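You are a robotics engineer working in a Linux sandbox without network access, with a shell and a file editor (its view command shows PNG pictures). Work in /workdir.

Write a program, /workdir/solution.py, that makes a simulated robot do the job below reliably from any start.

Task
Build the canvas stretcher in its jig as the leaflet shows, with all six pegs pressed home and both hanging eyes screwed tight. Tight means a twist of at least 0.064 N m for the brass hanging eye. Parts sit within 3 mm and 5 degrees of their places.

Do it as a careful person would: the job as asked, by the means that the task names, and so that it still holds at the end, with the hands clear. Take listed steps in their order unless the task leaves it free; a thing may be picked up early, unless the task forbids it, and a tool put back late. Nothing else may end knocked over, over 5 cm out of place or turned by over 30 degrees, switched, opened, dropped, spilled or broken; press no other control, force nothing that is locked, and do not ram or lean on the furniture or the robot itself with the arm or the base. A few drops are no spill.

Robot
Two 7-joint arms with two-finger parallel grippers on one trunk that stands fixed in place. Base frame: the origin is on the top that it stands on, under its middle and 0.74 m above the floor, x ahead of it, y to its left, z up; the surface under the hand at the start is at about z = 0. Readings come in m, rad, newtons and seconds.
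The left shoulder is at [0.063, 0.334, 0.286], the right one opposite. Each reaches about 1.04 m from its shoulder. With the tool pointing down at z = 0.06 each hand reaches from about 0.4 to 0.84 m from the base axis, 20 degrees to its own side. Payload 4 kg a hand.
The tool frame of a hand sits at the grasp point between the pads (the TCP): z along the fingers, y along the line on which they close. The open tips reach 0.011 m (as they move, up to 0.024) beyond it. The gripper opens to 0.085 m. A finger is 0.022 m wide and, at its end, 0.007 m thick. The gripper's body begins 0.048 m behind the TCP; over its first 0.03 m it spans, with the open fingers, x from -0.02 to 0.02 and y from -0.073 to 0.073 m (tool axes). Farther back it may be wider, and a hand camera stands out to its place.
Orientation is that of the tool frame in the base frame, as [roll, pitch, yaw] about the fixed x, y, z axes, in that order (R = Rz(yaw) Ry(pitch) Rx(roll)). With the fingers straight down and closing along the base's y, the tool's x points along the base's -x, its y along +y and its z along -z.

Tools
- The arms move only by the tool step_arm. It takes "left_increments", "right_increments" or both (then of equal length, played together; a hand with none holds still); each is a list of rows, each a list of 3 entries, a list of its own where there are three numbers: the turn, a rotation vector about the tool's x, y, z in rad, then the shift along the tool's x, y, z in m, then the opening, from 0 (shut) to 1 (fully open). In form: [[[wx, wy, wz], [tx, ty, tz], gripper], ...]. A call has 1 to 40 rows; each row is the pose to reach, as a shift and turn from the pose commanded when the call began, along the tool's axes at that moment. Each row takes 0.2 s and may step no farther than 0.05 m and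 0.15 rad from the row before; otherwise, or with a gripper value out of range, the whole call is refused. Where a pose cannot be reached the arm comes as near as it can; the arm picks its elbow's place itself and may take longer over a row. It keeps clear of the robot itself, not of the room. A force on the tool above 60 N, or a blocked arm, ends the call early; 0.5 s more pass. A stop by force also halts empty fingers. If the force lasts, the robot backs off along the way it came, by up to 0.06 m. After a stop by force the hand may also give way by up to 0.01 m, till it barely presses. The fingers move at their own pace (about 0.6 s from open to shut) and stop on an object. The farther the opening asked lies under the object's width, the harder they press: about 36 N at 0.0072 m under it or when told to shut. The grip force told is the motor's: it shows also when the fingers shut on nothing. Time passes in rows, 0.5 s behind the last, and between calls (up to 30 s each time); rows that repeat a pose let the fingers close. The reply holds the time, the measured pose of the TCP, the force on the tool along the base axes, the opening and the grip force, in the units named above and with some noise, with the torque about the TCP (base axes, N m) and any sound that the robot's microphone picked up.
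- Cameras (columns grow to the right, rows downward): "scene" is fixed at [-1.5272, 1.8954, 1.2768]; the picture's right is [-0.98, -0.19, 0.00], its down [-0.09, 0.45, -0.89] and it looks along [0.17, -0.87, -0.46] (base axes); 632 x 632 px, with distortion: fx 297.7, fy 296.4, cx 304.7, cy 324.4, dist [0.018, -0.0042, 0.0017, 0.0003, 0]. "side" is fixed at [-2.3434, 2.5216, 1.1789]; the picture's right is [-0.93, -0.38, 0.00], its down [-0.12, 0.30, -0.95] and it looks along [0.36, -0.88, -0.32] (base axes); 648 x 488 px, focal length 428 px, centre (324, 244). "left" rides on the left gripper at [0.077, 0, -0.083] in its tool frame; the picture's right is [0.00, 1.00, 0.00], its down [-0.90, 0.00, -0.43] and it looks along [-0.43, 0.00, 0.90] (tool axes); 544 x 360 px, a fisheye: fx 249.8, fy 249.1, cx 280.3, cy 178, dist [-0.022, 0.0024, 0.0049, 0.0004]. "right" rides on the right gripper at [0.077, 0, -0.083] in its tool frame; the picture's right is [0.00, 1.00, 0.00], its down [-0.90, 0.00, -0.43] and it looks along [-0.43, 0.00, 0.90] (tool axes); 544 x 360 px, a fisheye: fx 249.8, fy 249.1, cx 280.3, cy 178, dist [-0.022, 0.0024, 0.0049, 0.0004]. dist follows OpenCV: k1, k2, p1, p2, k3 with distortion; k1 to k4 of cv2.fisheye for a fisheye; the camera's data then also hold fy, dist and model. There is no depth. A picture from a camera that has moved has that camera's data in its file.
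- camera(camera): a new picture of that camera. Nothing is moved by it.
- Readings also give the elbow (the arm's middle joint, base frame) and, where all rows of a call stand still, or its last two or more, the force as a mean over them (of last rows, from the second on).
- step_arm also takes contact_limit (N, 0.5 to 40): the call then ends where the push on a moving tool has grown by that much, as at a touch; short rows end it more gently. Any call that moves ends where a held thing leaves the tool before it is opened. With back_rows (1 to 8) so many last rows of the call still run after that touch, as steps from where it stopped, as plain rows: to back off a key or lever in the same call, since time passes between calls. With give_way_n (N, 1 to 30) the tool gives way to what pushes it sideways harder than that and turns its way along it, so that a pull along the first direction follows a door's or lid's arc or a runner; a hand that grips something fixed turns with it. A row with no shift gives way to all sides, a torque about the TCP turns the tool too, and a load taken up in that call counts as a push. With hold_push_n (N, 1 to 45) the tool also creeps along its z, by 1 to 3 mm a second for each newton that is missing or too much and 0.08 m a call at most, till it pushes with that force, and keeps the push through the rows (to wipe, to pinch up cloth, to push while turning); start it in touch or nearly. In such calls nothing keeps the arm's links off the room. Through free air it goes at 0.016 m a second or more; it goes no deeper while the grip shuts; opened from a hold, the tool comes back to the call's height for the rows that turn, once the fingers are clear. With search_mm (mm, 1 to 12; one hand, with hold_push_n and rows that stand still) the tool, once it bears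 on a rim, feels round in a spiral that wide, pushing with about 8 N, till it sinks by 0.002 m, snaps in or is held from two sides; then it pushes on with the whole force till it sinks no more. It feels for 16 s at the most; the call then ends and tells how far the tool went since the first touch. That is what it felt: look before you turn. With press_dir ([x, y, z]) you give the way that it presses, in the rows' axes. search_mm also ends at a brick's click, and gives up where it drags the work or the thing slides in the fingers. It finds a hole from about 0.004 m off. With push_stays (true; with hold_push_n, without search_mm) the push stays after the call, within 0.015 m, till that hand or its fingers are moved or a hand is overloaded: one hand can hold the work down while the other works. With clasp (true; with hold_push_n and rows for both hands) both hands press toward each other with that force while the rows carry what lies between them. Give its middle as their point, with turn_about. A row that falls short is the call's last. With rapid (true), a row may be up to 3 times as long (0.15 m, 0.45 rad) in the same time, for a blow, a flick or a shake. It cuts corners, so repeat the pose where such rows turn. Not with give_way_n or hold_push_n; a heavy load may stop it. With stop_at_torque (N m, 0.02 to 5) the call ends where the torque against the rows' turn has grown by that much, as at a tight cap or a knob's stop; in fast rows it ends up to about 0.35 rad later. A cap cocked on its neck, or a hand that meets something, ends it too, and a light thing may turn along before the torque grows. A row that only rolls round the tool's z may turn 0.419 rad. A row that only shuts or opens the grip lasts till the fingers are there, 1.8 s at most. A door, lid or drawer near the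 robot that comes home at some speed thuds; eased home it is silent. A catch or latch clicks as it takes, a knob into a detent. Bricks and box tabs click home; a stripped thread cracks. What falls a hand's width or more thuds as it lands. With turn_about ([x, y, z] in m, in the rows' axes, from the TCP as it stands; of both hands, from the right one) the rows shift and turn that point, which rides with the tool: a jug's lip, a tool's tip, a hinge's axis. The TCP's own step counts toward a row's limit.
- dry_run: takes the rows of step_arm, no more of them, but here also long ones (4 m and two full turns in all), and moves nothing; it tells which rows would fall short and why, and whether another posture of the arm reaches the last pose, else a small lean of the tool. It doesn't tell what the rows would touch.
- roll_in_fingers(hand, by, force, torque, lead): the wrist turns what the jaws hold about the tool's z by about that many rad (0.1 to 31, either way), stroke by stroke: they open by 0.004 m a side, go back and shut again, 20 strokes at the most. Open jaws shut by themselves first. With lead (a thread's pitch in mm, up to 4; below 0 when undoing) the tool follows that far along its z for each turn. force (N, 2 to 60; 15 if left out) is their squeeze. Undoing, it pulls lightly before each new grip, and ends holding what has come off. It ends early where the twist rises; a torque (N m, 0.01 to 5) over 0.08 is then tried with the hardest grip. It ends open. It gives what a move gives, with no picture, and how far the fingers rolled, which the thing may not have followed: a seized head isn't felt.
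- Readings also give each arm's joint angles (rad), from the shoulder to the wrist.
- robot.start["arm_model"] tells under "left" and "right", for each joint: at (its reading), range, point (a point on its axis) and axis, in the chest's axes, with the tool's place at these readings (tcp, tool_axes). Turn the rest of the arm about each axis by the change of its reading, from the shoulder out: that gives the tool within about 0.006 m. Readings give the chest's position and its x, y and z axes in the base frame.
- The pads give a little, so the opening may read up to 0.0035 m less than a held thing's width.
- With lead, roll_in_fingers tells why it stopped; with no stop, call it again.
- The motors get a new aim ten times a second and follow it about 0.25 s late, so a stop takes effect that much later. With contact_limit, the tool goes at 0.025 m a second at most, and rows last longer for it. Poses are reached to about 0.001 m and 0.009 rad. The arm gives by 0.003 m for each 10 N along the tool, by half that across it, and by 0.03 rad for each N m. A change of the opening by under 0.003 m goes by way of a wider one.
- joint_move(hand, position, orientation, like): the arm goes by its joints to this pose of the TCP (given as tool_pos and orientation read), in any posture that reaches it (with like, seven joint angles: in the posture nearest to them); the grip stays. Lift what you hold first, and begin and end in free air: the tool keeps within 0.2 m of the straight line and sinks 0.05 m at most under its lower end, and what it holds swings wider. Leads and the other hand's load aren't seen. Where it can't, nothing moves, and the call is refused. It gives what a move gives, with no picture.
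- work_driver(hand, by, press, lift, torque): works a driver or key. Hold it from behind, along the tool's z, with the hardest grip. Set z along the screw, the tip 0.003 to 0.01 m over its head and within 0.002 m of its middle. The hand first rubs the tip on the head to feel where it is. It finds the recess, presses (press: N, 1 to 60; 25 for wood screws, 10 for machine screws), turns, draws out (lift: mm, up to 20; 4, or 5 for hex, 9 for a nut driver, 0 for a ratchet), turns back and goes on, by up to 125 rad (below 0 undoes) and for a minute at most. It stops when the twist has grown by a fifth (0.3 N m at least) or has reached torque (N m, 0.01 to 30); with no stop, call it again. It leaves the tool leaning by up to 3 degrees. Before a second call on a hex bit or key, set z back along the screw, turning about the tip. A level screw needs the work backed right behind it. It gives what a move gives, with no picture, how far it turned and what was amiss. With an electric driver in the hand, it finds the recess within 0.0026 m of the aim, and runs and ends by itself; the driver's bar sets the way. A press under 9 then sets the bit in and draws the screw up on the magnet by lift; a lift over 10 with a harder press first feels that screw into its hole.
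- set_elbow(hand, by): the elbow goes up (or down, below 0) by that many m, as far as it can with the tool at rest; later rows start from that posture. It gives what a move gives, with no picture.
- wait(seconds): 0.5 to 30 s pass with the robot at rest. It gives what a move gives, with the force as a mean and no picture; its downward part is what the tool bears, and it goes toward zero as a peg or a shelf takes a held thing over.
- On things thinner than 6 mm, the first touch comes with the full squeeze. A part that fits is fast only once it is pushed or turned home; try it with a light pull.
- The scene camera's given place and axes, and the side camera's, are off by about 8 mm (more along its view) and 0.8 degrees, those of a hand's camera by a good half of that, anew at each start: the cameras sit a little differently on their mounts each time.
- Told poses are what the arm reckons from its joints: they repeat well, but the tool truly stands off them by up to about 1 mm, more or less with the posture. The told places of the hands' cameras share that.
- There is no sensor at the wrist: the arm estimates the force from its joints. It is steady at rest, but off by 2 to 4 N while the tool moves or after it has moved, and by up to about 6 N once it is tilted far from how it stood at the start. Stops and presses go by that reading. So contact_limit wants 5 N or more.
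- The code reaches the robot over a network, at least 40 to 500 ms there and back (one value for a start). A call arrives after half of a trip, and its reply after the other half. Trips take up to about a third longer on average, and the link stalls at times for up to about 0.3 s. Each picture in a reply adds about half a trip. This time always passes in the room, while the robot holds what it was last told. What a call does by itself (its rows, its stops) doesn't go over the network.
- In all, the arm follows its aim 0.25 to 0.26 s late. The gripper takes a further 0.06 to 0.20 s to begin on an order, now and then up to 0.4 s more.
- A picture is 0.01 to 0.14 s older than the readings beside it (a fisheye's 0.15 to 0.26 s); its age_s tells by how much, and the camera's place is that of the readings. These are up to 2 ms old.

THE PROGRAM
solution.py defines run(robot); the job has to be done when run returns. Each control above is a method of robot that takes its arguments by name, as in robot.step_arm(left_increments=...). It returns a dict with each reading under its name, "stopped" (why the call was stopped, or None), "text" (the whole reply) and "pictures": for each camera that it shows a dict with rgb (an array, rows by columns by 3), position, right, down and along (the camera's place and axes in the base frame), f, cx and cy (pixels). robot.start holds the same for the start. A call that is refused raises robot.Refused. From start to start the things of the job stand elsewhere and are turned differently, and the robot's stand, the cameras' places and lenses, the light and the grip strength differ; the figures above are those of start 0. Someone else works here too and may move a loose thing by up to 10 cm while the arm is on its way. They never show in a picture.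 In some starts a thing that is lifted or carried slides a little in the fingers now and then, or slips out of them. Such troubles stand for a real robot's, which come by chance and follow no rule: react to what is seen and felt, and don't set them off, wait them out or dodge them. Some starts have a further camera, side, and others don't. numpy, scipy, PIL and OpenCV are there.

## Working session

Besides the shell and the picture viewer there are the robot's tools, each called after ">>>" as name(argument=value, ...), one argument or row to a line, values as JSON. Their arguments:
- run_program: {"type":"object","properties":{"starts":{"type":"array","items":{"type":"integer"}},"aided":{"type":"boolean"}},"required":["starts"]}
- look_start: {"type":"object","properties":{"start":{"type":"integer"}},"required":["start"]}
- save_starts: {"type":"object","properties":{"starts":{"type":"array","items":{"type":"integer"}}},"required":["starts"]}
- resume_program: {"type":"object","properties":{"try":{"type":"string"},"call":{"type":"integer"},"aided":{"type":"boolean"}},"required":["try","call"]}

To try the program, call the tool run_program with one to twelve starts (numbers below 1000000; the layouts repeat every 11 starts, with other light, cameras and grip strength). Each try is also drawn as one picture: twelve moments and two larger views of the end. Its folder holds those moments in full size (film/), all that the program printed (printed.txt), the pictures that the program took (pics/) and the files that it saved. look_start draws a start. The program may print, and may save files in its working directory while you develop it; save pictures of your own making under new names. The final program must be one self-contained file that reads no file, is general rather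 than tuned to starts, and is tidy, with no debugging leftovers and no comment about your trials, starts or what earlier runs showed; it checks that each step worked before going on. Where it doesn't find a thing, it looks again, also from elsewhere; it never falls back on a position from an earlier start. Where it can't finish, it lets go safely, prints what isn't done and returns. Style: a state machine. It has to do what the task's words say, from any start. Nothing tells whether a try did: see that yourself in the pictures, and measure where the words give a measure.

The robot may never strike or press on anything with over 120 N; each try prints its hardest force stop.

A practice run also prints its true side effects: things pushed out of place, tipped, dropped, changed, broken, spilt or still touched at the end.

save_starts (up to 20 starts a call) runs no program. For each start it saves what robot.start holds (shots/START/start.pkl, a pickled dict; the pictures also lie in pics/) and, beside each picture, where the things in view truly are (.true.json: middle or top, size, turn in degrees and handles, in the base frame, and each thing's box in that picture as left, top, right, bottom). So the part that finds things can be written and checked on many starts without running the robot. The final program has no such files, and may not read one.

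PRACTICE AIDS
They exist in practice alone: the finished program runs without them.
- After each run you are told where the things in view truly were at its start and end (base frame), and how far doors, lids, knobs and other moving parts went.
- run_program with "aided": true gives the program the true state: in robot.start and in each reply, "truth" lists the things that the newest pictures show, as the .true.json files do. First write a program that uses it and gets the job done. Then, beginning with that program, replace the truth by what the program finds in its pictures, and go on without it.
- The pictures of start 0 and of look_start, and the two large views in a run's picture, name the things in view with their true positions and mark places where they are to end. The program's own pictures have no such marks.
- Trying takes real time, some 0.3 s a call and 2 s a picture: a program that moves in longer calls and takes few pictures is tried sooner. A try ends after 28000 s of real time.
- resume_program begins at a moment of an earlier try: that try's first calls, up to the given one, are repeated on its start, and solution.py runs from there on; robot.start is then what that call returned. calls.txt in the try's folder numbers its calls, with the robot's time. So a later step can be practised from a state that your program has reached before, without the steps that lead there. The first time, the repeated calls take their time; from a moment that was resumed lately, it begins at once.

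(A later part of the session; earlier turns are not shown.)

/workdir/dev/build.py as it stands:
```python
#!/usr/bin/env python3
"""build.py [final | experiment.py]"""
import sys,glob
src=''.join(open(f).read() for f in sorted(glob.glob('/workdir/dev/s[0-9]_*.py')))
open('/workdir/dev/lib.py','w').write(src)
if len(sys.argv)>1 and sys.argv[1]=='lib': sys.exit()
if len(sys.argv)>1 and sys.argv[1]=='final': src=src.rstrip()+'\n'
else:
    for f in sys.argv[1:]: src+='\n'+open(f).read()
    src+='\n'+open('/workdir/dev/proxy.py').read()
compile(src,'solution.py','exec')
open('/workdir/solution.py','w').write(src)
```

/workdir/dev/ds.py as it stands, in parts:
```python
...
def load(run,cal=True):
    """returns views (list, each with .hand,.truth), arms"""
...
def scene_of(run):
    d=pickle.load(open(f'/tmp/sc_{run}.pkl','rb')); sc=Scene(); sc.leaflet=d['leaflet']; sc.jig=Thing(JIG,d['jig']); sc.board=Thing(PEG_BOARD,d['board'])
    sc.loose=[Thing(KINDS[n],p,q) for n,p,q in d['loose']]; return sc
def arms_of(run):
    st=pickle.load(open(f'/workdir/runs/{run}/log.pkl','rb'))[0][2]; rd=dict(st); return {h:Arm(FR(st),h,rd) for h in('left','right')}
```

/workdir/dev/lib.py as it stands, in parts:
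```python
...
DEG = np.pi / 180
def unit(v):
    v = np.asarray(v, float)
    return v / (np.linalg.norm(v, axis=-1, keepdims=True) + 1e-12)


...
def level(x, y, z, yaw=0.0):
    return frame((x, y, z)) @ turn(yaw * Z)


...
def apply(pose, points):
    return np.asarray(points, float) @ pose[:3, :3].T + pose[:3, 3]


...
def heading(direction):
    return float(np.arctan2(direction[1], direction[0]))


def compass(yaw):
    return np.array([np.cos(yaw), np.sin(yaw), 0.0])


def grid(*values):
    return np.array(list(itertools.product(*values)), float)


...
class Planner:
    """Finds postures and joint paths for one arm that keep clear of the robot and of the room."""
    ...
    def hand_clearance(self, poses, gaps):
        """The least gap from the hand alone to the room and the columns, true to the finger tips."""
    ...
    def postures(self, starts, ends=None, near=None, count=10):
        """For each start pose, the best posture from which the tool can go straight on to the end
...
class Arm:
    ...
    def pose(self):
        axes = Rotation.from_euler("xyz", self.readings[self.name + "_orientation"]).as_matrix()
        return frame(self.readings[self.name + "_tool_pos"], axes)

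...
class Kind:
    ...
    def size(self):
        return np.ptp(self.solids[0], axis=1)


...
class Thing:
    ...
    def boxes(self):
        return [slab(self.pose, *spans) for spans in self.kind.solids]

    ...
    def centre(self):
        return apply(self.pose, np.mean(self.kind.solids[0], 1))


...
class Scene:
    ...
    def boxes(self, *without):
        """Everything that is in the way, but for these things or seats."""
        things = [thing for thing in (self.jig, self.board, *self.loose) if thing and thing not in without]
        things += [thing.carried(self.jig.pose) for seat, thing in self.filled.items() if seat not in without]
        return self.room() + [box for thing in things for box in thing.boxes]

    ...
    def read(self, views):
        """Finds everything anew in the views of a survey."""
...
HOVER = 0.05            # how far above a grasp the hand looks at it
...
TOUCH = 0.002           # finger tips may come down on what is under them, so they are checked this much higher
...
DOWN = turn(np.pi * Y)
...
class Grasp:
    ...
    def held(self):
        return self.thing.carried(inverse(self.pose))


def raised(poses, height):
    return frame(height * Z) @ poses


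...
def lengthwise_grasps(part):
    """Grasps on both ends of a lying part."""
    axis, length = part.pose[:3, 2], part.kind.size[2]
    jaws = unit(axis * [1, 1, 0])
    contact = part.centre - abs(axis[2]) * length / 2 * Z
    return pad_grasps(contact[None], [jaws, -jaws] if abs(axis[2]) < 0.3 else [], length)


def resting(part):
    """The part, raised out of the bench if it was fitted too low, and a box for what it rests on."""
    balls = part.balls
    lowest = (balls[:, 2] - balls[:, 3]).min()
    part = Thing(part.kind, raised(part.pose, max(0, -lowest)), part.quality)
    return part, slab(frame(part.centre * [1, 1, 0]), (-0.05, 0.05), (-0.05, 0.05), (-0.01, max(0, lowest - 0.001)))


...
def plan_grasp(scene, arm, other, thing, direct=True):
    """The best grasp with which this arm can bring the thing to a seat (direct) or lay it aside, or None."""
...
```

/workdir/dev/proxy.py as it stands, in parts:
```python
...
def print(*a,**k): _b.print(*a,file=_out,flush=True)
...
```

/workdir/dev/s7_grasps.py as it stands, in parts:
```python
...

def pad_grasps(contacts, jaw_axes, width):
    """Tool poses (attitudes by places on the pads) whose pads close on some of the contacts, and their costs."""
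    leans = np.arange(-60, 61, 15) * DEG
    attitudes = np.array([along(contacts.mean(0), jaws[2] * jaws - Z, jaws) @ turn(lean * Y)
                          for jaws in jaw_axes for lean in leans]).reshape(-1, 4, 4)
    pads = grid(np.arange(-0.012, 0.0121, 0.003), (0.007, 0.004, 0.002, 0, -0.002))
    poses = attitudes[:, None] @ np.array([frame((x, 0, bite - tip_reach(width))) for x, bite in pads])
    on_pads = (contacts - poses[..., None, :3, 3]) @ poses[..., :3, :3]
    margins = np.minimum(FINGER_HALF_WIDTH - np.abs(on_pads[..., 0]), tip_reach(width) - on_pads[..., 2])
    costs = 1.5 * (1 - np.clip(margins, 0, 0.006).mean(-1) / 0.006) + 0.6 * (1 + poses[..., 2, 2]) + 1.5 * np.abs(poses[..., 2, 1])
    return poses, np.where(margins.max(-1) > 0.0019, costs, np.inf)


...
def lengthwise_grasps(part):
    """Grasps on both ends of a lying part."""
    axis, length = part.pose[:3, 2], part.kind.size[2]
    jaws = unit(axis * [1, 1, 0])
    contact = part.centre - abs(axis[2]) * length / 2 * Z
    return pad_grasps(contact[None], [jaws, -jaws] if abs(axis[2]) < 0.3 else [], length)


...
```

```bash
cd /workdir; cat > /tmp/t15.py <<'E'
from ds import *
for run,xy in (('013_start14',(.216,-.48)),('013_start19',(.136,-.335))):
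    sc=scene_of(run); A=arms_of(run); O={'left':A['right'],'right':A['left']}; print(run)
    for h,y in (('left',.55),('right',-.62)):
        P=np.array([level(.25,y,.2,a)@DOWN for a in np.arange(-3,3,.5)]); q,c=Planner(A[h],O[h],sc.boxes(),.03).postures(P); A[h].park=q[c.argmin()]
    t=min(sc.loose,key=lambda t:np.linalg.norm(t.centre[:2]-xy)); sc.loose=[t]
    th,fl=resting(t); print(th.pose.round(3),fl.half, sc.board.pose[:3,3])
    for h in ('right','left'):
      pl=Planner(A[h],O[h],sc.boxes(t)+[fl],.036)
      for nm,(poses,costs),w in (('len',lengthwise_grasps(th),t.kind.size[2]),):
        u=np.isfinite(costs)
        if not u.any(): continue
        room=np.full(costs.shape,-1.); room[u]=pl.hand_clearance(raised(poses[u],TOUCH),(w,w+.007))
        i=room.argmax(1); T=poses[np.arange(len(i)),i]; q,c=pl.postures(raised(T,HOVER),T,count=6)
        print(h,nm,'room',(room.max(1)*1e3).round(1),'ik',c.round(1))
      g=plan_grasp(sc,A[h],O[h],t,False); print(g and (g.cost,g.held.pose.round(3)))
E
dev/py /tmp/t15.py
```

```text
013_start14
[[ 0.878 -0.446  0.177  0.213]
 [ 0.166 -0.063 -0.984 -0.461]
 [ 0.45   0.893  0.019  0.005]
 [ 0.     0.     0.     1.   ]] [0.05  0.05  0.005] [ 0.34310612 -0.45158366  0.00050449]
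right len room [-20.2  -1.1   0.4   0.3  -0.    0.6   0.3   0.3   2.  -20.2   0.3   0.3
   0.6  -0.    0.3   0.4  -1.1  -0.5] ik [inf 1.3 1.3 1.9 inf inf inf inf inf inf inf inf inf inf 1.1 0.5 0.5 0.5]
None
left len room [-20.2  -1.1   0.4   0.3  -0.    0.6   0.3   0.3   2.  -20.2   0.3   0.3
   0.6  -0.    0.3   0.4  -1.1  -0.5] ik [inf inf inf inf inf inf inf inf inf inf inf inf inf inf inf inf inf inf]
None
013_start19
[[-0.989 -0.088 -0.119  0.138]
 [-0.133  0.177  0.975 -0.353]
 [-0.065  0.98  -0.187  0.009]
 [ 0.     0.     0.     1.   ]] [0.05  0.05  0.005] [ 2.92580087e-01 -4.48402662e-01 -1.73827526e-05]
right len room [-72.7 -71.5 -77.5 -77.9 -61.6 -39.3  -6.7   0.7   0.8 -24.1   0.7   0.8
  -3.6 -34.4 -77.9 -77.5 -71.5 -72.7] ik [inf inf inf inf inf inf inf 0.8 0.6 1.3 1.5 inf inf inf inf inf inf inf]
None
left len room [-72.7 -71.5 -77.5 -77.9 -61.6 -39.3  -6.7   0.7   0.8 -24.1   0.7   0.8
  -3.6 -34.4 -77.9 -77.5 -71.5 -72.7] ik [inf inf inf inf inf inf inf 0.7 inf inf 1.7 1.8 inf inf inf inf inf inf]
None
```

```bash
cd /workdir; python3 - <<'E'
p='dev/s7_grasps.py'; s=open(p).read()
s=s.replace('''def pad_grasps(contacts, jaw_axes, width):
    """Tool poses (attitudes by places on the pads) whose pads close on some of the contacts, and their costs."""''','''def pad_grasps(contacts, jaw_axes, width, needed=1):
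    """Tool poses (attitudes by places on the pads) whose pads close on so many of the contacts, and their costs."""''')
s=s.replace('''    return poses, np.where(margins.max(-1) > 0.0019, costs, np.inf)''','''    return poses, np.where((margins > 0.0019).sum(-1) >= needed, costs, np.inf)''')
s=s.replace('''    jaws = unit(axis * [1, 1, 0])
    contact = part.centre - abs(axis[2]) * length / 2 * Z
    return pad_grasps(contact[None], [jaws, -jaws] if abs(axis[2]) < 0.3 else [], length)
''','''    contacts = apply(part.pose, np.outer((0.002, part.kind.hold), Z))
    contacts[:, 2] = part.centre[2] - abs(axis[2]) * length / 2 + 0.001
    jaw_axes = [compass(heading(axis) + yaw * DEG) for yaw in (0, 180, -12, 12, 168, 192) if abs(axis[2]) < 0.3]
    poses, costs = pad_grasps(contacts, jaw_axes, length, needed=2)
    off_middle = ((part.centre - poses[..., :3, 3]) * poses[..., :3, 1]).sum(-1)
    poses[..., :3, 3] += off_middle[..., None] * poses[..., :3, 1]
    return poses, costs + 2 * np.abs(poses[..., :3, 0] @ axis)
''')
s=s.replace("pads = grid(np.arange(-0.012, 0.0121, 0.003)","pads = grid(np.arange(-0.012, 0.0121, 0.0015)")
open(p,'w').write(s)
E
dev/py /tmp/t15.py
```

```text
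013_start14
[[ 0.878 -0.446  0.177  0.213]
 [ 0.166 -0.063 -0.984 -0.461]
 [ 0.45   0.893  0.019  0.005]
 [ 0.     0.     0.     1.   ]] [0.05  0.05  0.005] [ 0.34310612 -0.45158366  0.00050449]
right len room [-19.2  -0.1   0.7   0.5   0.1   1.7   1.5   1.1   2.8 -19.2   1.1   1.5
   1.7   0.1   0.5   0.7  -0.1  -0.6 -23.   -0.1   1.7   2.1   1.8   1.
   1.4   2.    1.5 -23.   -0.1  -0.2  -0.   -0.   -0.1  -0.2  -0.1  -0.8
 -23.    2.    1.4   1.    1.8   2.1   1.7  -0.1  -0.8 -23.   -0.1  -0.2
  -0.1  -0.   -0.   -0.2  -0.1  -0.8] ik [inf 1.2 1.3 1.8 inf inf inf inf inf inf inf inf inf inf 1.1 0.5 0.5 0.5
 inf 1.2 1.3 1.6 inf inf inf inf inf inf 1.3 1.4 2.1 inf inf inf inf 1.5
 inf inf inf inf inf 0.9 0.4 0.4 0.5 1.7 inf inf inf inf 1.4 0.6 0.5 0.5]
(np.float64(3.794974460674456), array([[-0.53 ,  0.831, -0.171, -0.004],
       [ 0.194, -0.077, -0.978,  0.019],
       [-0.825, -0.551, -0.12 ,  0.021],
       [ 0.   ,  0.   ,  0.   ,  1.   ]]))
left len room [-19.2  -0.1   0.7   0.5   0.1   1.7   1.5   1.1   2.8 -19.2   1.1   1.5
   1.7   0.1   0.5   0.7  -0.1  -0.6 -23.   -0.1   1.7   2.1   1.8   1.
   1.4   2.    1.5 -23.   -0.1  -0.2  -0.   -0.   -0.1  -0.2  -0.1  -0.8
 -23.    2.    1.4   1.    1.8   2.1   1.7  -0.1  -0.8 -23.   -0.1  -0.2
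  -0.1  -0.   -0.   -0.2  -0.1  -0.8] ik [inf inf inf inf inf inf inf inf inf inf inf inf inf inf inf inf inf inf
 inf inf inf inf inf inf inf inf inf inf inf inf inf inf inf inf inf inf
 inf inf inf inf inf inf inf inf inf inf inf inf inf inf inf inf inf inf]
None
013_start19
[[-0.989 -0.088 -0.119  0.138]
 [-0.133  0.177  0.975 -0.353]
 [-0.065  0.98  -0.187  0.009]
 [ 0.     0.     0.     1.   ]] [0.05  0.05  0.005] [ 2.92580087e-01 -4.48402662e-01 -1.73827526e-05]
right len room [-72.9 -71.3 -77.2 -77.3 -61.2 -39.4  -6.5   1.7   1.8 -23.1   1.7   1.8
  -2.6 -34.3 -77.3 -77.2 -71.3 -72.9 -72.3 -71.8 -83.8 -85.5 -65.1 -43.1
  -7.5  -1.9  -2.  -65.6 -68.1 -65.3 -66.2 -62.1 -38.1  -8.1  -1.9  -2.
 -26.9  -1.9  -1.5  -4.9 -37.1 -85.5 -83.8 -71.8 -71.  -26.9  -1.9  -1.5
  -6.7 -34.8 -66.2 -65.3 -69.5 -65.6] ik [inf inf inf inf inf inf inf 0.8 0.6 1.3 1.5 inf inf inf inf inf inf inf
 inf inf inf inf inf inf inf 0.7 0.6 inf inf inf inf inf inf inf 1.  inf
 1.3 1.4 inf inf inf inf inf inf inf inf 1.7 inf inf inf inf inf inf inf]
(np.float64(4.392628958753354), array([[ 0.659,  0.74 , -0.132, -0.005],
       [-0.012,  0.186,  0.982, -0.019],
       [ 0.752, -0.646,  0.132,  0.016],
       [ 0.   ,  0.   ,  0.   ,  1.   ]]))
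left len room [-72.9 -71.3 -77.2 -77.3 -61.2 -39.4  -6.5   1.7   1.8 -23.1   1.7   1.8
  -2.6 -34.3 -77.3 -77.2 -71.3 -72.9 -72.3 -71.8 -83.8 -85.5 -65.1 -43.1
  -7.5  -1.9  -2.  -65.6 -68.1 -65.3 -66.2 -62.1 -38.1  -8.1  -1.9  -2.
 -26.9  -1.9  -1.5  -4.9 -37.1 -85.5 -83.8 -71.8 -71.  -26.9  -1.9  -1.5
  -6.7 -34.8 -66.2 -65.3 -69.5 -65.6] ik [inf inf inf inf inf inf inf 0.7 inf inf 1.7 1.8 inf inf inf inf inf inf
 inf inf inf inf inf inf inf inf inf inf inf inf inf inf inf inf 0.8 inf
 inf inf 1.9 inf inf inf inf inf inf inf 1.8 inf inf inf inf inf inf inf]
(np.float64(4.822670407923448), array([[ 0.659,  0.74 , -0.132, -0.005],
       [-0.012,  0.186,  0.982, -0.019],
       [ 0.752, -0.646,  0.132,  0.016],
       [ 0.   ,  0.   ,  0.   ,  1.   ]]))
```

```bash
cd /workdir; for r in 009 010; do echo == $r; grep -v "^  #.*camera" runs/${r}_start0/out.txt | grep -v "0.157, -0.25" | cut -c1-260 | head -70; done; sed -n '/^def run(robot):/,/^# ---- development/p' runs/010_start0/solution.py
```

```text
== 009
  #1 step_arm r  t 273.1 [0.34, -0.2329, 0.088] F [-1.4, 0.9, -2.9] M [-0.03, 0.11, 0.13] gap 0.0304 0.0
costs [0.5 1.1]
  #2 joint_move r  t 276.0 [0.3031, -0.1967, 0.1119] F [-1.2, 1.3, -0.4] M [-0.1, -0.24, 0.11] gap 0.0304 0.0
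   truth brass hanging eye [0.303, -0.196, 0.046] -133.0 0
  #4 step_arm r  t 278.5 [0.303, -0.1964, 0.0718] F [-2.7, -0.1, -0.7] M [-0.05, -0.36, 0.17] gap 0.0304 0.0
  #5 step_arm r  t 279.9 [0.3033, -0.1964, 0.0718] F [-3.7, -0.1, -1.5] M [-0.06, -0.53, 0.14] gap 0.0304 0.0
  #6 step_arm r  t 281.4 [0.3025, -0.1971, 0.0719] F [-2.5, -0.3, -0.2] M [-0.08, -0.43, 0.2] gap 0.0304 0.0
  #7 step_arm r  t 282.9 [0.3032, -0.1964, 0.072] F [-2.4, -0.4, -0.7] M [0.02, -0.33, 0.2] gap 0.0304 0.0
   truth brass hanging eye [0.303, -0.196, 0.046] -133.0 0
  #9 roll_in_fingers r {'by': 3.14, 'torque': 0.08, 'lead': 1.2} t 293.4 [0.304, -0.195, 0.0717] F [0.0, 0.5, -1.4] M [-0.21, -0.03, 0.15] gap 0.0127 0.0
     >> fingers rolled: 3.142
     >> strokes: 2
   truth brass hanging eye [0.302, -0.197, 0.045] 47.0 0
  #11 roll_in_fingers r {'by': 3.14, 'torque': 0.08, 'lead': 1.2} t 318.8 [0.3048, -0.1951, 0.0715] F [-1.5, 0.8, -0.1] M [-0.13, -0.13, 0.25] gap 0.0127 0.1
     >> fingers rolled: 3.142
     >> strokes: 2
   truth brass hanging eye [0.304, -0.196, 0.045] -13.0 0
  #13 roll_in_fingers r {'by': 3.14, 'torque': 0.08, 'lead': 1.2} t 350.1 [0.3042, -0.1951, 0.07] F [-1.7, 0.5, -0.5] M [-0.13, -0.2, 0.04] gap 0.0127 0.0
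     >> fingers rolled: 3.142
     >> strokes: 3
   truth brass hanging eye [0.304, -0.196, 0.045] -13.0 0
  #15 roll_in_fingers r {'by': 3.14, 'torque': 0.08, 'lead': 1.2} t 381.9 [0.304, -0.1949, 0.069] F [-1.9, -0.5, -1.8] M [0.08, -0.27, 0.11] gap 0.0127 0.1
     >> fingers rolled: 3.142
     >> strokes: 3
   truth brass hanging eye [0.303, -0.196, 0.045] -13.0 0
  #17 roll_in_fingers r {'by': 3.14, 'torque': 0.08, 'lead': 1.2} t 413.4 [0.3045, -0.1959, 0.0679] F [-1.1, 1.2, -1.6] M [-0.24, -0.16, 0.07] gap 0.0127 0.1
     >> fingers rolled: 3.142
     >> strokes: 3
   truth brass hanging eye [0.304, -0.196, 0.045] -13.0 0
  #19 roll_in_fingers r {'by': 3.14, 'torque': 0.08, 'lead': 1.2} t 445.4 [0.3048, -0.1953, 0.0674] F [-0.8, 0.2, -1.3] M [-0.12, -0.13, 0.27] gap 0.0127 0.0
     >> fingers rolled: 3.142
     >> strokes: 3
   truth brass hanging eye [0.303, -0.196, 0.045] -14.0 0
real time 281 cpu 1
== 010
  #1 step_arm r  t 273.4 [0.3401, -0.2329, 0.0883] F [-1.2, 1.1, -2.7] M [-0.05, 0.15, 0.17] gap 0.0325 0.1
costs [0.5 1.1]
  #2 joint_move r  t 276.2 [0.3029, -0.1967, 0.112] F [-0.7, 1.0, -1.2] M [-0.02, -0.2, 0.09] gap 0.0325 0.1
  #3 step_arm r  t 278.0 [0.3027, -0.1968, 0.0718] F [-2.6, 0.1, -1.0] M [-0.1, -0.46, 0.09] gap 0.0325 0.1
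  #4 step_arm r  t 279.4 [0.3027, -0.1968, 0.0719] F [-2.8, 0.3, -1.3] M [-0.09, -0.48, 0.07] gap 0.0325 0.1
  #5 step_arm r  t 280.9 [0.3032, -0.1963, 0.0719] F [-2.0, 0.2, -0.9] M [-0.1, -0.33, 0.17] gap 0.0325 0.1
  #6 step_arm r  t 282.3 [0.3034, -0.1964, 0.0719] F [-1.8, 0.5, -1.3] M [-0.2, -0.25, 0.04] gap 0.0325 0.0
  #7 roll_in_fingers r {'by': 3.1416, 'torque': 0.08, 'lead': 1.5} t 292.1 [0.304, -0.1958, 0.0723] F [-0.5, -0.1, -0.6] M [-0.06, -0.05, 0.08] gap 0.0127 0.0
     >> fingers rolled: 3.142
     >> strokes: 2
   truth brass hanging eye [0.302, -0.197, 0.045] 47.0 0
[ 0.906  0.424  0.525  2.381 -0.508  0.438 -2.267] None
  #9 step_arm r  t 294.2 [0.304, -0.1958, 0.0723] F [-0.6, 0.2, -0.5] M [-0.08, -0.1, 0.06] gap 0.034 0.1
  #10 step_arm r  t 297.5 [0.3036, -0.1954, 0.0723] F [-1.9, 1.1, -0.4] M [-0.28, -0.35, 0.09] gap 0.034 0.0
  #11 step_arm r  t 298.8 [0.3033, -0.1968, 0.0712] F [-1.6, 1.6, -0.9] M [-0.25, -0.21, 0.0] gap 0.034 0.1
  #12 step_arm r  t 300.2 [0.3032, -0.1967, 0.0711] F [-1.7, 1.9, 0.2] M [-0.23, -0.24, 0.23] gap 0.034 0.0
[ 0.129  0.45  -0.473  2.356  0.496  0.428 -0.201]
  #13 roll_in_fingers r {'by': 3.1416, 'torque': 0.08, 'lead': 1.5} t 310.4 [0.3033, -0.196, 0.0708] F [-3.1, 1.0, -0.7] M [-0.22, -0.41, 0.24] gap 0.0127 0.0
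     >> fingers rolled: 3.142
     >> strokes: 2
   truth brass hanging eye [0.302, -0.197, 0.044] -133.0 0
[ 0.942  0.438  0.578  2.386 -0.569  0.447 -2.21 ] None
  #15 step_arm r  t 312.9 [0.3032, -0.196, 0.0707] F [-3.4, 1.2, -0.4] M [-0.23, -0.45, 0.23] gap 0.034 0.0
  #16 step_arm r  t 316.1 [0.3036, -0.1958, 0.0704] F [-1.8, 1.0, -1.6] M [-0.31, -0.13, 0.27] gap 0.034 0.0
  #17 step_arm r  t 317.8 [0.3026, -0.1971, 0.0709] F [-1.5, 1.2, -1.1] M [-0.23, -0.1, 0.14] gap 0.034 0.1
  #18 step_arm r  t 319.1 [0.3034, -0.1968, 0.0704] F [-1.5, 0.9, -1.3] M [-0.2, -0.21, 0.24] gap 0.034 0.0
  #19 step_arm r  t 320.7 [0.3033, -0.1961, 0.0706] F [-1.0, 0.6, -0.6] M [-0.09, -0.13, 0.18] gap 0.034 0.0
  #20 step_arm r  t 322.1 [0.3027, -0.1962, 0.0699] F [-1.3, 0.9, -0.5] M [-0.08, -0.15, 0.13] gap 0.034 0.0
[ 0.14   0.452 -0.464  2.358  0.503  0.422 -0.208]
  #21 roll_in_fingers r {'by': 3.1416, 'torque': 0.08, 'lead': 1.5} t 331.9 [0.3027, -0.1961, 0.0693] F [-1.7, 1.2, -1.4] M [-0.26, -0.15, 0.18] gap 0.0127 0.2
     >> fingers rolled: 3.142
     >> strokes: 2
   truth brass hanging eye [0.302, -0.197, 0.043] 47.0 0
[ 0.942  0.442  0.578  2.389 -0.581  0.442 -2.194] None
  #23 step_arm r  t 334.0 [0.3027, -0.1961, 0.0693] F [-1.8, 1.1, -1.4] M [-0.21, -0.13, 0.14] gap 0.034 0.0
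  #24 step_arm r  t 337.2 [0.3024, -0.1959, 0.0693] F [-1.9, 0.6, -0.8] M [0.03, -0.36, -0.04] gap 0.034 0.2
  #25 step_arm r  t 338.6 [0.3029, -0.1969, 0.0694] F [-1.9, 0.3, -0.2] M [-0.04, -0.33, 0.09] gap 0.034 0.1
  #26 step_arm r  t 340.2 [0.3037, -0.1969, 0.0705] F [-1.5, -0.3, -0.4] M [-0.06, -0.31, 0.01] gap 0.034 0.0
  #27 step_arm r  t 341.6 [0.3031, -0.1961, 0.0695] F [-1.6, 0.2, -0.9] M [-0.14, -0.29, 0.18] gap 0.034 0.1
  #28 step_arm r  t 343.0 [0.3029, -0.1961, 0.0695] F [-1.7, 0.1, -0.5] M [-0.1, -0.35, 0.21] gap 0.034 0.1
[ 0.131  0.457 -0.475  2.356  0.508  0.426 -0.209]
  #29 roll_in_fingers r {'by': 3.1416, 'torque': 0.08, 'lead': 1.5} t 352.8 [0.3024, -0.1967, 0.069] F [-0.5, -0.2, -0.4] M [-0.02, -0.13, 0.25] gap 0.0127 0.0
     >> fingers rolled: 3.142
     >> strokes: 2
   truth brass hanging eye [0.302, -0.197, 0.043] -133.0 0
[ 0.934  0.442  0.574  2.391 -0.586  0.442 -2.185] None
  #31 step_arm r  t 355.1 [0.3024, -0.1967, 0.069] F [-0.8, -0.2, -0.3] M [-0.01, -0.2, 0.23] gap 0.034 0.0
  #32 step_arm r  t 358.3 [0.3028, -0.1962, 0.0692] F [-1.9, 0.9, -1.1] M [-0.19, -0.3, 0.15] gap 0.034 0.0
  #33 step_arm r  t 359.7 [0.3028, -0.1971, 0.069] F [-1.1, 0.9, -1.2] M [-0.19, -0.16, 0.16] gap 0.034 0.1
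  #34 step_arm r  t 361.1 [0.3027, -0.1971, 0.069] F [-1.2, 1.1, -1.3] M [-0.22, -0.14, 0.13] gap 0.034 0.0
  #35 step_arm r  t 362.4 [0.3029, -0.196, 0.0691] F [-1.1, 1.3, -1.7] M [-0.3, -0.14, 0.12] gap 0.034 0.1
  #36 step_arm r  t 363.9 [0.3029, -0.196, 0.0691] F [-1.1, 1.3, -1.8] M [-0.28, -0.14, 0.13] gap 0.034 0.1
[ 0.164  0.45  -0.435  2.361  0.483  0.41  -0.19 ]
  #37 roll_in_fingers r {'by': 3.1416, 'torque': 0.08, 'lead': 1.5} t 373.4 [0.303, -0.1969, 0.0682] F [-1.6, 1.0, -1.9] M [-0.14, -0.34, 0.07] gap 0.0127 0.2
     >> fingers rolled: 3.142
     >> strokes: 2
   truth brass hanging eye [0.302, -0.197, 0.042] 47.0 0
[ 0.942  0.447  0.588  2.393 -0.611  0.442 -2.164] None
  #39 step_arm r  t 375.9 [0.303, -0.1969, 0.0682] F [-1.5, 1.1, -1.7] M [-0.16, -0.3, 0.08] gap 0.034 0.0
  #40 step_arm r  t 379.1 [0.3033, -0.197, 0.0684] F [-1.2, 2.2, -0.8] M [-0.38, -0.15, 0.11] gap 0.034 0.0
  #41 step_arm r  t 380.5 [0.3025, -0.1966, 0.0681] F [-1.9, 0.5, -1.7] M [-0.05, -0.28, 0.1] gap 0.034 0.0
  #42 step_arm r  t 382.0 [0.3026, -0.1967, 0.068] F [-2.3, 0.5, -1.7] M [-0.12, -0.29, 0.1] gap 0.034 0.1
  #43 step_arm r  t 383.3 [0.3026, -0.1966, 0.068] F [-2.4, 0.3, -1.2] M [-0.09, -0.3, 0.08] gap 0.034 0.1
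  #44 step_arm r  t 384.7 [0.3035, -0.1963, 0.068] F [-1.7, -0.3, -2.0] M [-0.02, -0.17, 0.08] gap 0.034 0.1
[ 0.148  0.459 -0.449  2.356  0.49   0.415 -0.19 ]
  #45 roll_in_fingers r {'by': 3.1416, 'torque': 0.08, 'lead': 1.5} t 408.1 [0.3034, -0.1955, 0.0664] F [-1.0, 1.2, -0.9] M [-0.29, -0.05, 0.18] gap 0.0329 0.0
     >> fingers rolled: 3.142
     >> strokes: 3
   truth brass hanging eye [0.302, -0.197, 0.041] -104.0 0
[ 0.801  0.428  0.398  2.389 -0.456  0.389 -1.826] None
def run(robot):
    e=E(robot); D=np.radians; h='right'; a=e.A[h]; TOP=0.035
    c=np.array([0.303,-0.1965,TOP-0.008+0.027])
    G=[tool(c+[0,0,0.024-0.006],D(-133)+k) for k in (0,np.pi)]
    a.set_gap(0.032)
    i=e.to(h,[moved(g,0.04*Z) for g in G],G); g=G[i]; a.settle(g)
    for k in range(12):
        a.go(*[g@turn(-t*Z) for t in (0,1,2)][::1 if k==0 else -1][:1]) if False else None
        r=robot.roll_in_fingers(hand=h,by=3.1416,torque=0.08,lead=1.5); a.readings.update(r); e.shot(h,'brass'); print(a.posture, r['stopped'])
        if 'rolled: 3.14' not in r['text']: break
        g=moved(g,-0.00075*Z); a.aim=a.pose; a.set_gap(0.034)
        rows=[[[0,0,-np.pi*j/8],[0,0,0],0.4] for j in range(1,9)]
        a.call('step_arm',right_increments=rows); a.aim=a.pose; a.settle(g); print(a.posture)

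# ---- development harness (not part of the final program)
def run(robot):
    p=_Proxy(robot)
    try: _run(p)
    except Exception:
        print(_tb.format_exc()); _b.print(_tb.format_exc()[-600:])
    finally:
        _pickle.dump(p._log,open('log.pkl','wb')); print('real time',round(_time.time()-_t0),'cpu',round(_time.process_time()))
```

```bash
cd /workdir; for r in 011; do echo == $r; grep -v "^  #.*camera" runs/${r}_start0/out.txt | grep -v "0.157, -0.25" | cut -c1-260 | head -80; done; dev/py - <<'E'
import pickle,numpy as np
st=pickle.load(open('/workdir/runs/013_start13/log.pkl','rb'))[0][2]
print(st['arm_model']['right']['range']); print(list(st.keys())); print(st['pictures'].keys())
L=pickle.load(open('/workdir/runs/010_start0/log.pkl','rb'))
for n,k,r in L:
    if n=='roll_in_fingers': print({a:b for a,b in r.items() if a not in('pictures','truth')}); break
E
```

```text
== 011
  #1 roll_in_fingers r {'by': 1.5, 'torque': 0.03, 'lead': 1.6} t 393.7 [0.3037, -0.1961, 0.0681] F [-2.1, 0.9, 0.1] M [-0.16, -0.35, 0.06] gap 0.0127 0.1
     >> fingers rolled: 1.501
     >> strokes: 2
   yaw -38.9
   truth brass hanging eye [0.302, -0.197, 0.041] -39.0 0
  #3 roll_in_fingers r {'by': 0.7, 'torque': 0.02, 'lead': 1.6, 'force': 30} t 408.6 [0.3044, -0.1963, 0.0677] F [-1.4, 1.0, -1.6] M [-0.19, -0.05, 0.19] gap 0.0127 0.0
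     >> fingers rolled: 0.698
     >> strokes: 2
   yaw -53.8
   truth brass hanging eye [0.303, -0.196, 0.041] -54.0 0
  #5 roll_in_fingers r {'by': 0.7, 'torque': 0.03, 'lead': 1.6, 'force': 30} t 423.6 [0.3045, -0.1971, 0.0676] F [-2.6, -0.2, -0.2] M [-0.02, -0.44, 0.14] gap 0.0127 0.0
     >> fingers rolled: 0.698
     >> strokes: 2
   yaw -68.8
   truth brass hanging eye [0.303, -0.196, 0.041] -69.0 0
  #7 roll_in_fingers r {'by': 0.7, 'torque': 0.04, 'lead': 1.6, 'force': 30} t 430.6 [0.3045, -0.1967, 0.0669] F [-1.8, 0.5, -0.5] M [-0.2, -0.18, 0.08] gap 0.0127 0.0
     >> fingers rolled: 0.698
     >> strokes: 1
   yaw -108.7
   truth brass hanging eye [0.304, -0.196, 0.041] -109.0 0
  #9 roll_in_fingers r {'by': 0.7, 'torque': 0.05, 'lead': 1.6, 'force': 30} t 443.4 [0.3043, -0.1966, 0.0667] F [-1.2, 0.6, -0.8] M [-0.25, -0.18, 0.15] gap 0.0127 0.1
     >> fingers rolled: 0.035
     >> strokes: 2
     >> stopped: the twist at the wrist rose to the torque asked for
   yaw -118.6
   truth brass hanging eye [0.304, -0.196, 0.041] -119.0 0
  #11 roll_in_fingers r {'by': 0.7, 'torque': 0.064, 'lead': 1.6, 'force': 30} t 456.4 [0.3042, -0.1965, 0.0665] F [-1.8, 0.6, -1.2] M [0.04, -0.24, 0.01] gap 0.0127 0.1
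     >> fingers rolled: 0.035
     >> strokes: 2
     >> stopped: the twist at the wrist rose to the torque asked for
   yaw -126.4
   truth brass hanging eye [0.304, -0.196, 0.041] -126.0 0
  #13 roll_in_fingers r {'by': 0.7, 'torque': 0.08, 'lead': 1.6, 'force': 30} t 469.1 [0.3041, -0.1964, 0.0664] F [-1.9, 0.8, -0.1] M [-0.15, -0.37, 0.22] gap 0.0127 0.1
     >> fingers rolled: 0.035
     >> strokes: 2
     >> stopped: the twist at the wrist rose to the torque asked for
   yaw -129.6
   truth brass hanging eye [0.304, -0.197, 0.041] -130.0 0
  #15 roll_in_fingers r {'by': 0.7, 'torque': 0.08, 'lead': 1.6, 'force': 30} t 481.8 [0.3039, -0.1964, 0.0662] F [-1.2, 0.8, -0.1] M [-0.22, -0.18, 0.26] gap 0.0127 0.0
     >> fingers rolled: 0.035
     >> strokes: 2
     >> stopped: the twist at the wrist rose to the torque asked for
   yaw -132.9
   truth brass hanging eye [0.304, -0.196, 0.041] -133.0 0
  #17 roll_in_fingers r {'by': 0.7, 'torque': 0.1, 'lead': 1.6, 'force': 30} t 494.1 [0.3041, -0.1963, 0.066] F [-1.8, 1.2, -2.3] M [-0.18, -0.27, 0.15] gap 0.0127 0.0
     >> fingers rolled: 0.035
     >> strokes: 2
     >> stopped: the twist at the wrist rose to the torque asked for
   yaw -134.6
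   truth brass hanging eye [0.304, -0.196, 0.041] -134.0 0
  #19 roll_in_fingers r {'by': 0.7, 'torque': 0.13, 'lead': 1.6, 'force': 30} t 506.7 [0.3042, -0.1962, 0.0657] F [-1.9, 0.5, -0.2] M [-0.21, -0.34, 0.07] gap 0.0127 0.0
     >> fingers rolled: 0.017
     >> strokes: 2
     >> stopped: the twist at the wrist rose to the torque asked for
   yaw -135.1
   truth brass hanging eye [0.304, -0.196, 0.041] -134.0 0
  #21 roll_in_fingers r {'by': 0.7, 'torque': 0.16, 'lead': 1.6, 'force': 30} t 519.0 [0.3044, -0.1962, 0.0655] F [-1.6, 1.0, -0.6] M [-0.09, -0.28, 0.19] gap 0.0127 0.2
     >> fingers rolled: 0.017
     >> strokes: 2
     >> stopped: the twist at the wrist rose to the torque asked for
   yaw -135.3
   truth brass hanging eye [0.304, -0.197, 0.041] -134.0 0
  #23 roll_in_fingers r {'by': 0.7, 'torque': 0.2, 'lead': 1.6, 'force': 30} t 531.9 [0.3044, -0.196, 0.0652] F [-1.1, -0.1, -0.2] M [0.03, -0.26, 0.05] gap 0.0127 0.1
     >> fingers rolled: 0.017
     >> strokes: 2
     >> stopped: the twist at the wrist rose to the torque asked for
   yaw -135.5
   truth brass hanging eye [0.304, -0.196, 0.041] -134.0 0
  #25 roll_in_fingers r {'by': 0.7, 'torque': 0.26, 'lead': 1.6, 'force': 30} t 544.3 [0.3044, -0.1959, 0.065] F [-1.0, 0.6, -1.2] M [-0.08, -0.21, 0.11] gap 0.0127 0.0
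     >> fingers rolled: 0.017
     >> strokes: 2
     >> stopped: the twist at the wrist rose to the torque asked for
   yaw -135.6
   truth brass hanging eye [0.304, -0.196, 0.041] -134.0 0
  #27 roll_in_fingers r {'by': 0.7, 'torque': 0.35, 'lead': 1.6, 'force': 30} t 557.0 [0.3043, -0.1956, 0.0647] F [-0.6, 0.5, -0.2] M [-0.12, -0.06, 0.17] gap 0.0127 0.0
     >> fingers rolled: 0.017
     >> strokes: 2
     >> stopped: the twist at the wrist rose to the torque asked for
   yaw -135.8
   truth brass hanging eye [0.304, -0.196, 0.041] -134.0 0
[[-3.05433, 3.05433], [-2.19911, 2.19911], [-3.05433, 3.05433], [0.03491, 2.53073], [-3.05433, 3.05433], [-2.04204, 2.04204], [-3.05433, 3.05433]]
['stopped', 'text', 'time_s', 'left_tool_pos', 'left_orientation', 'left_ft_force', 'left_moment', 'left_finger_gap', 'left_grip_force', 'left_joint angles', 'left_elbow', 'right_tool_pos', 'right_orientation', 'right_ft_force', 'right_moment', 'right_finger_gap', 'right_grip_force', 'right_joint angles', 'right_elbow', 'chest position', 'chest axes', 'truth', 'pictures', 'arm_model']
dict_keys(['scene', 'right', 'left', 'side'])
{'stopped': None, 'text': 'time_s: 292.1\nleft_tool_pos: [0.2503, 0.5501, 0.1998]\nleft_orientation: [3.138, -0.002, 1.14]\nleft_ft_force: [0.6, -0.5, 1.0]\nleft_mean force: [0.92, -0.41, 0.85]\nleft_moment: [0.33, 0.11, -0.15]\nleft_finger_gap: 0.0359\nleft_grip_force: 0.0\nleft_joint angles: [1.059, -0.38, 1.656, 2.166, 0.457, 0.988, -0.798]\nleft_elbow: [-0.0029, 0.467, 0.6787]\nright_tool_pos: [0.304, -0.1958, 0.0723]\nright_orientation: [-3.141, 0.0, -2.316]\nright_ft_force: [-0.5, -0.1, -0.6]\nright_mean force: [-0.44, -0.19, -0.3]\nright_moment: [-0.06, -0.05, 0.08]\nright_finger_gap: 0.0127\nright_grip_force: 0.0\nright_joint angles: [0.906, 0.424, 0.525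, 2.381, -0.508, 0.438, -2.267]\nright_elbow: [0.1739, -0.1949, 0.6679]\nchest position: [0.0, 0.0, 0.2857]\nchest axes: [[1.0, 0.0, 0.0], [0.0, 1.0, 0.0], [0.0, 0.0, 1.0]]\nfingers rolled: 3.142\nstrokes: 2', 'time_s': 292.1, 'left_tool_pos': [0.2503, 0.5501, 0.1998], 'left_orientation': [3.138, -0.002, 1.14], 'left_ft_force': [0.6, -0.5, 1.0], 'left_mean force': [0.92, -0.41, 0.85], 'left_moment': [0.33, 0.11, -0.15], 'left_finger_gap': 0.0359, 'left_grip_force': 0.0, 'left_joint angles': [1.059, -0.38, 1.656, 2.166, 0.457, 0.988, -0.798], 'left_elbow': [-0.0029, 0.467, 0.6787], 'right_tool_pos': [0.304, -0.1958, 0.0723], 'right_orientation': [-3.141, 0.0, -2.316], 'right_ft_force': [-0.5, -0.1, -0.6], 'right_mean force': [-0.44, -0.19, -0.3], 'right_moment': [-0.06, -0.05, 0.08], 'right_finger_gap': 0.0127, 'right_grip_force': 0.0, 'right_joint angles': [0.906, 0.424, 0.525, 2.381, -0.508, 0.438, -2.267], 'right_elbow': [0.1739, -0.1949, 0.6679], 'chest position': [0.0, 0.0, 0.2857], 'chest axes': [[1.0, 0.0, 0.0], [0.0, 1.0, 0.0], [0.0, 0.0, 1.0]], 'fingers rolled': 3.142, 'strokes': 2}
```

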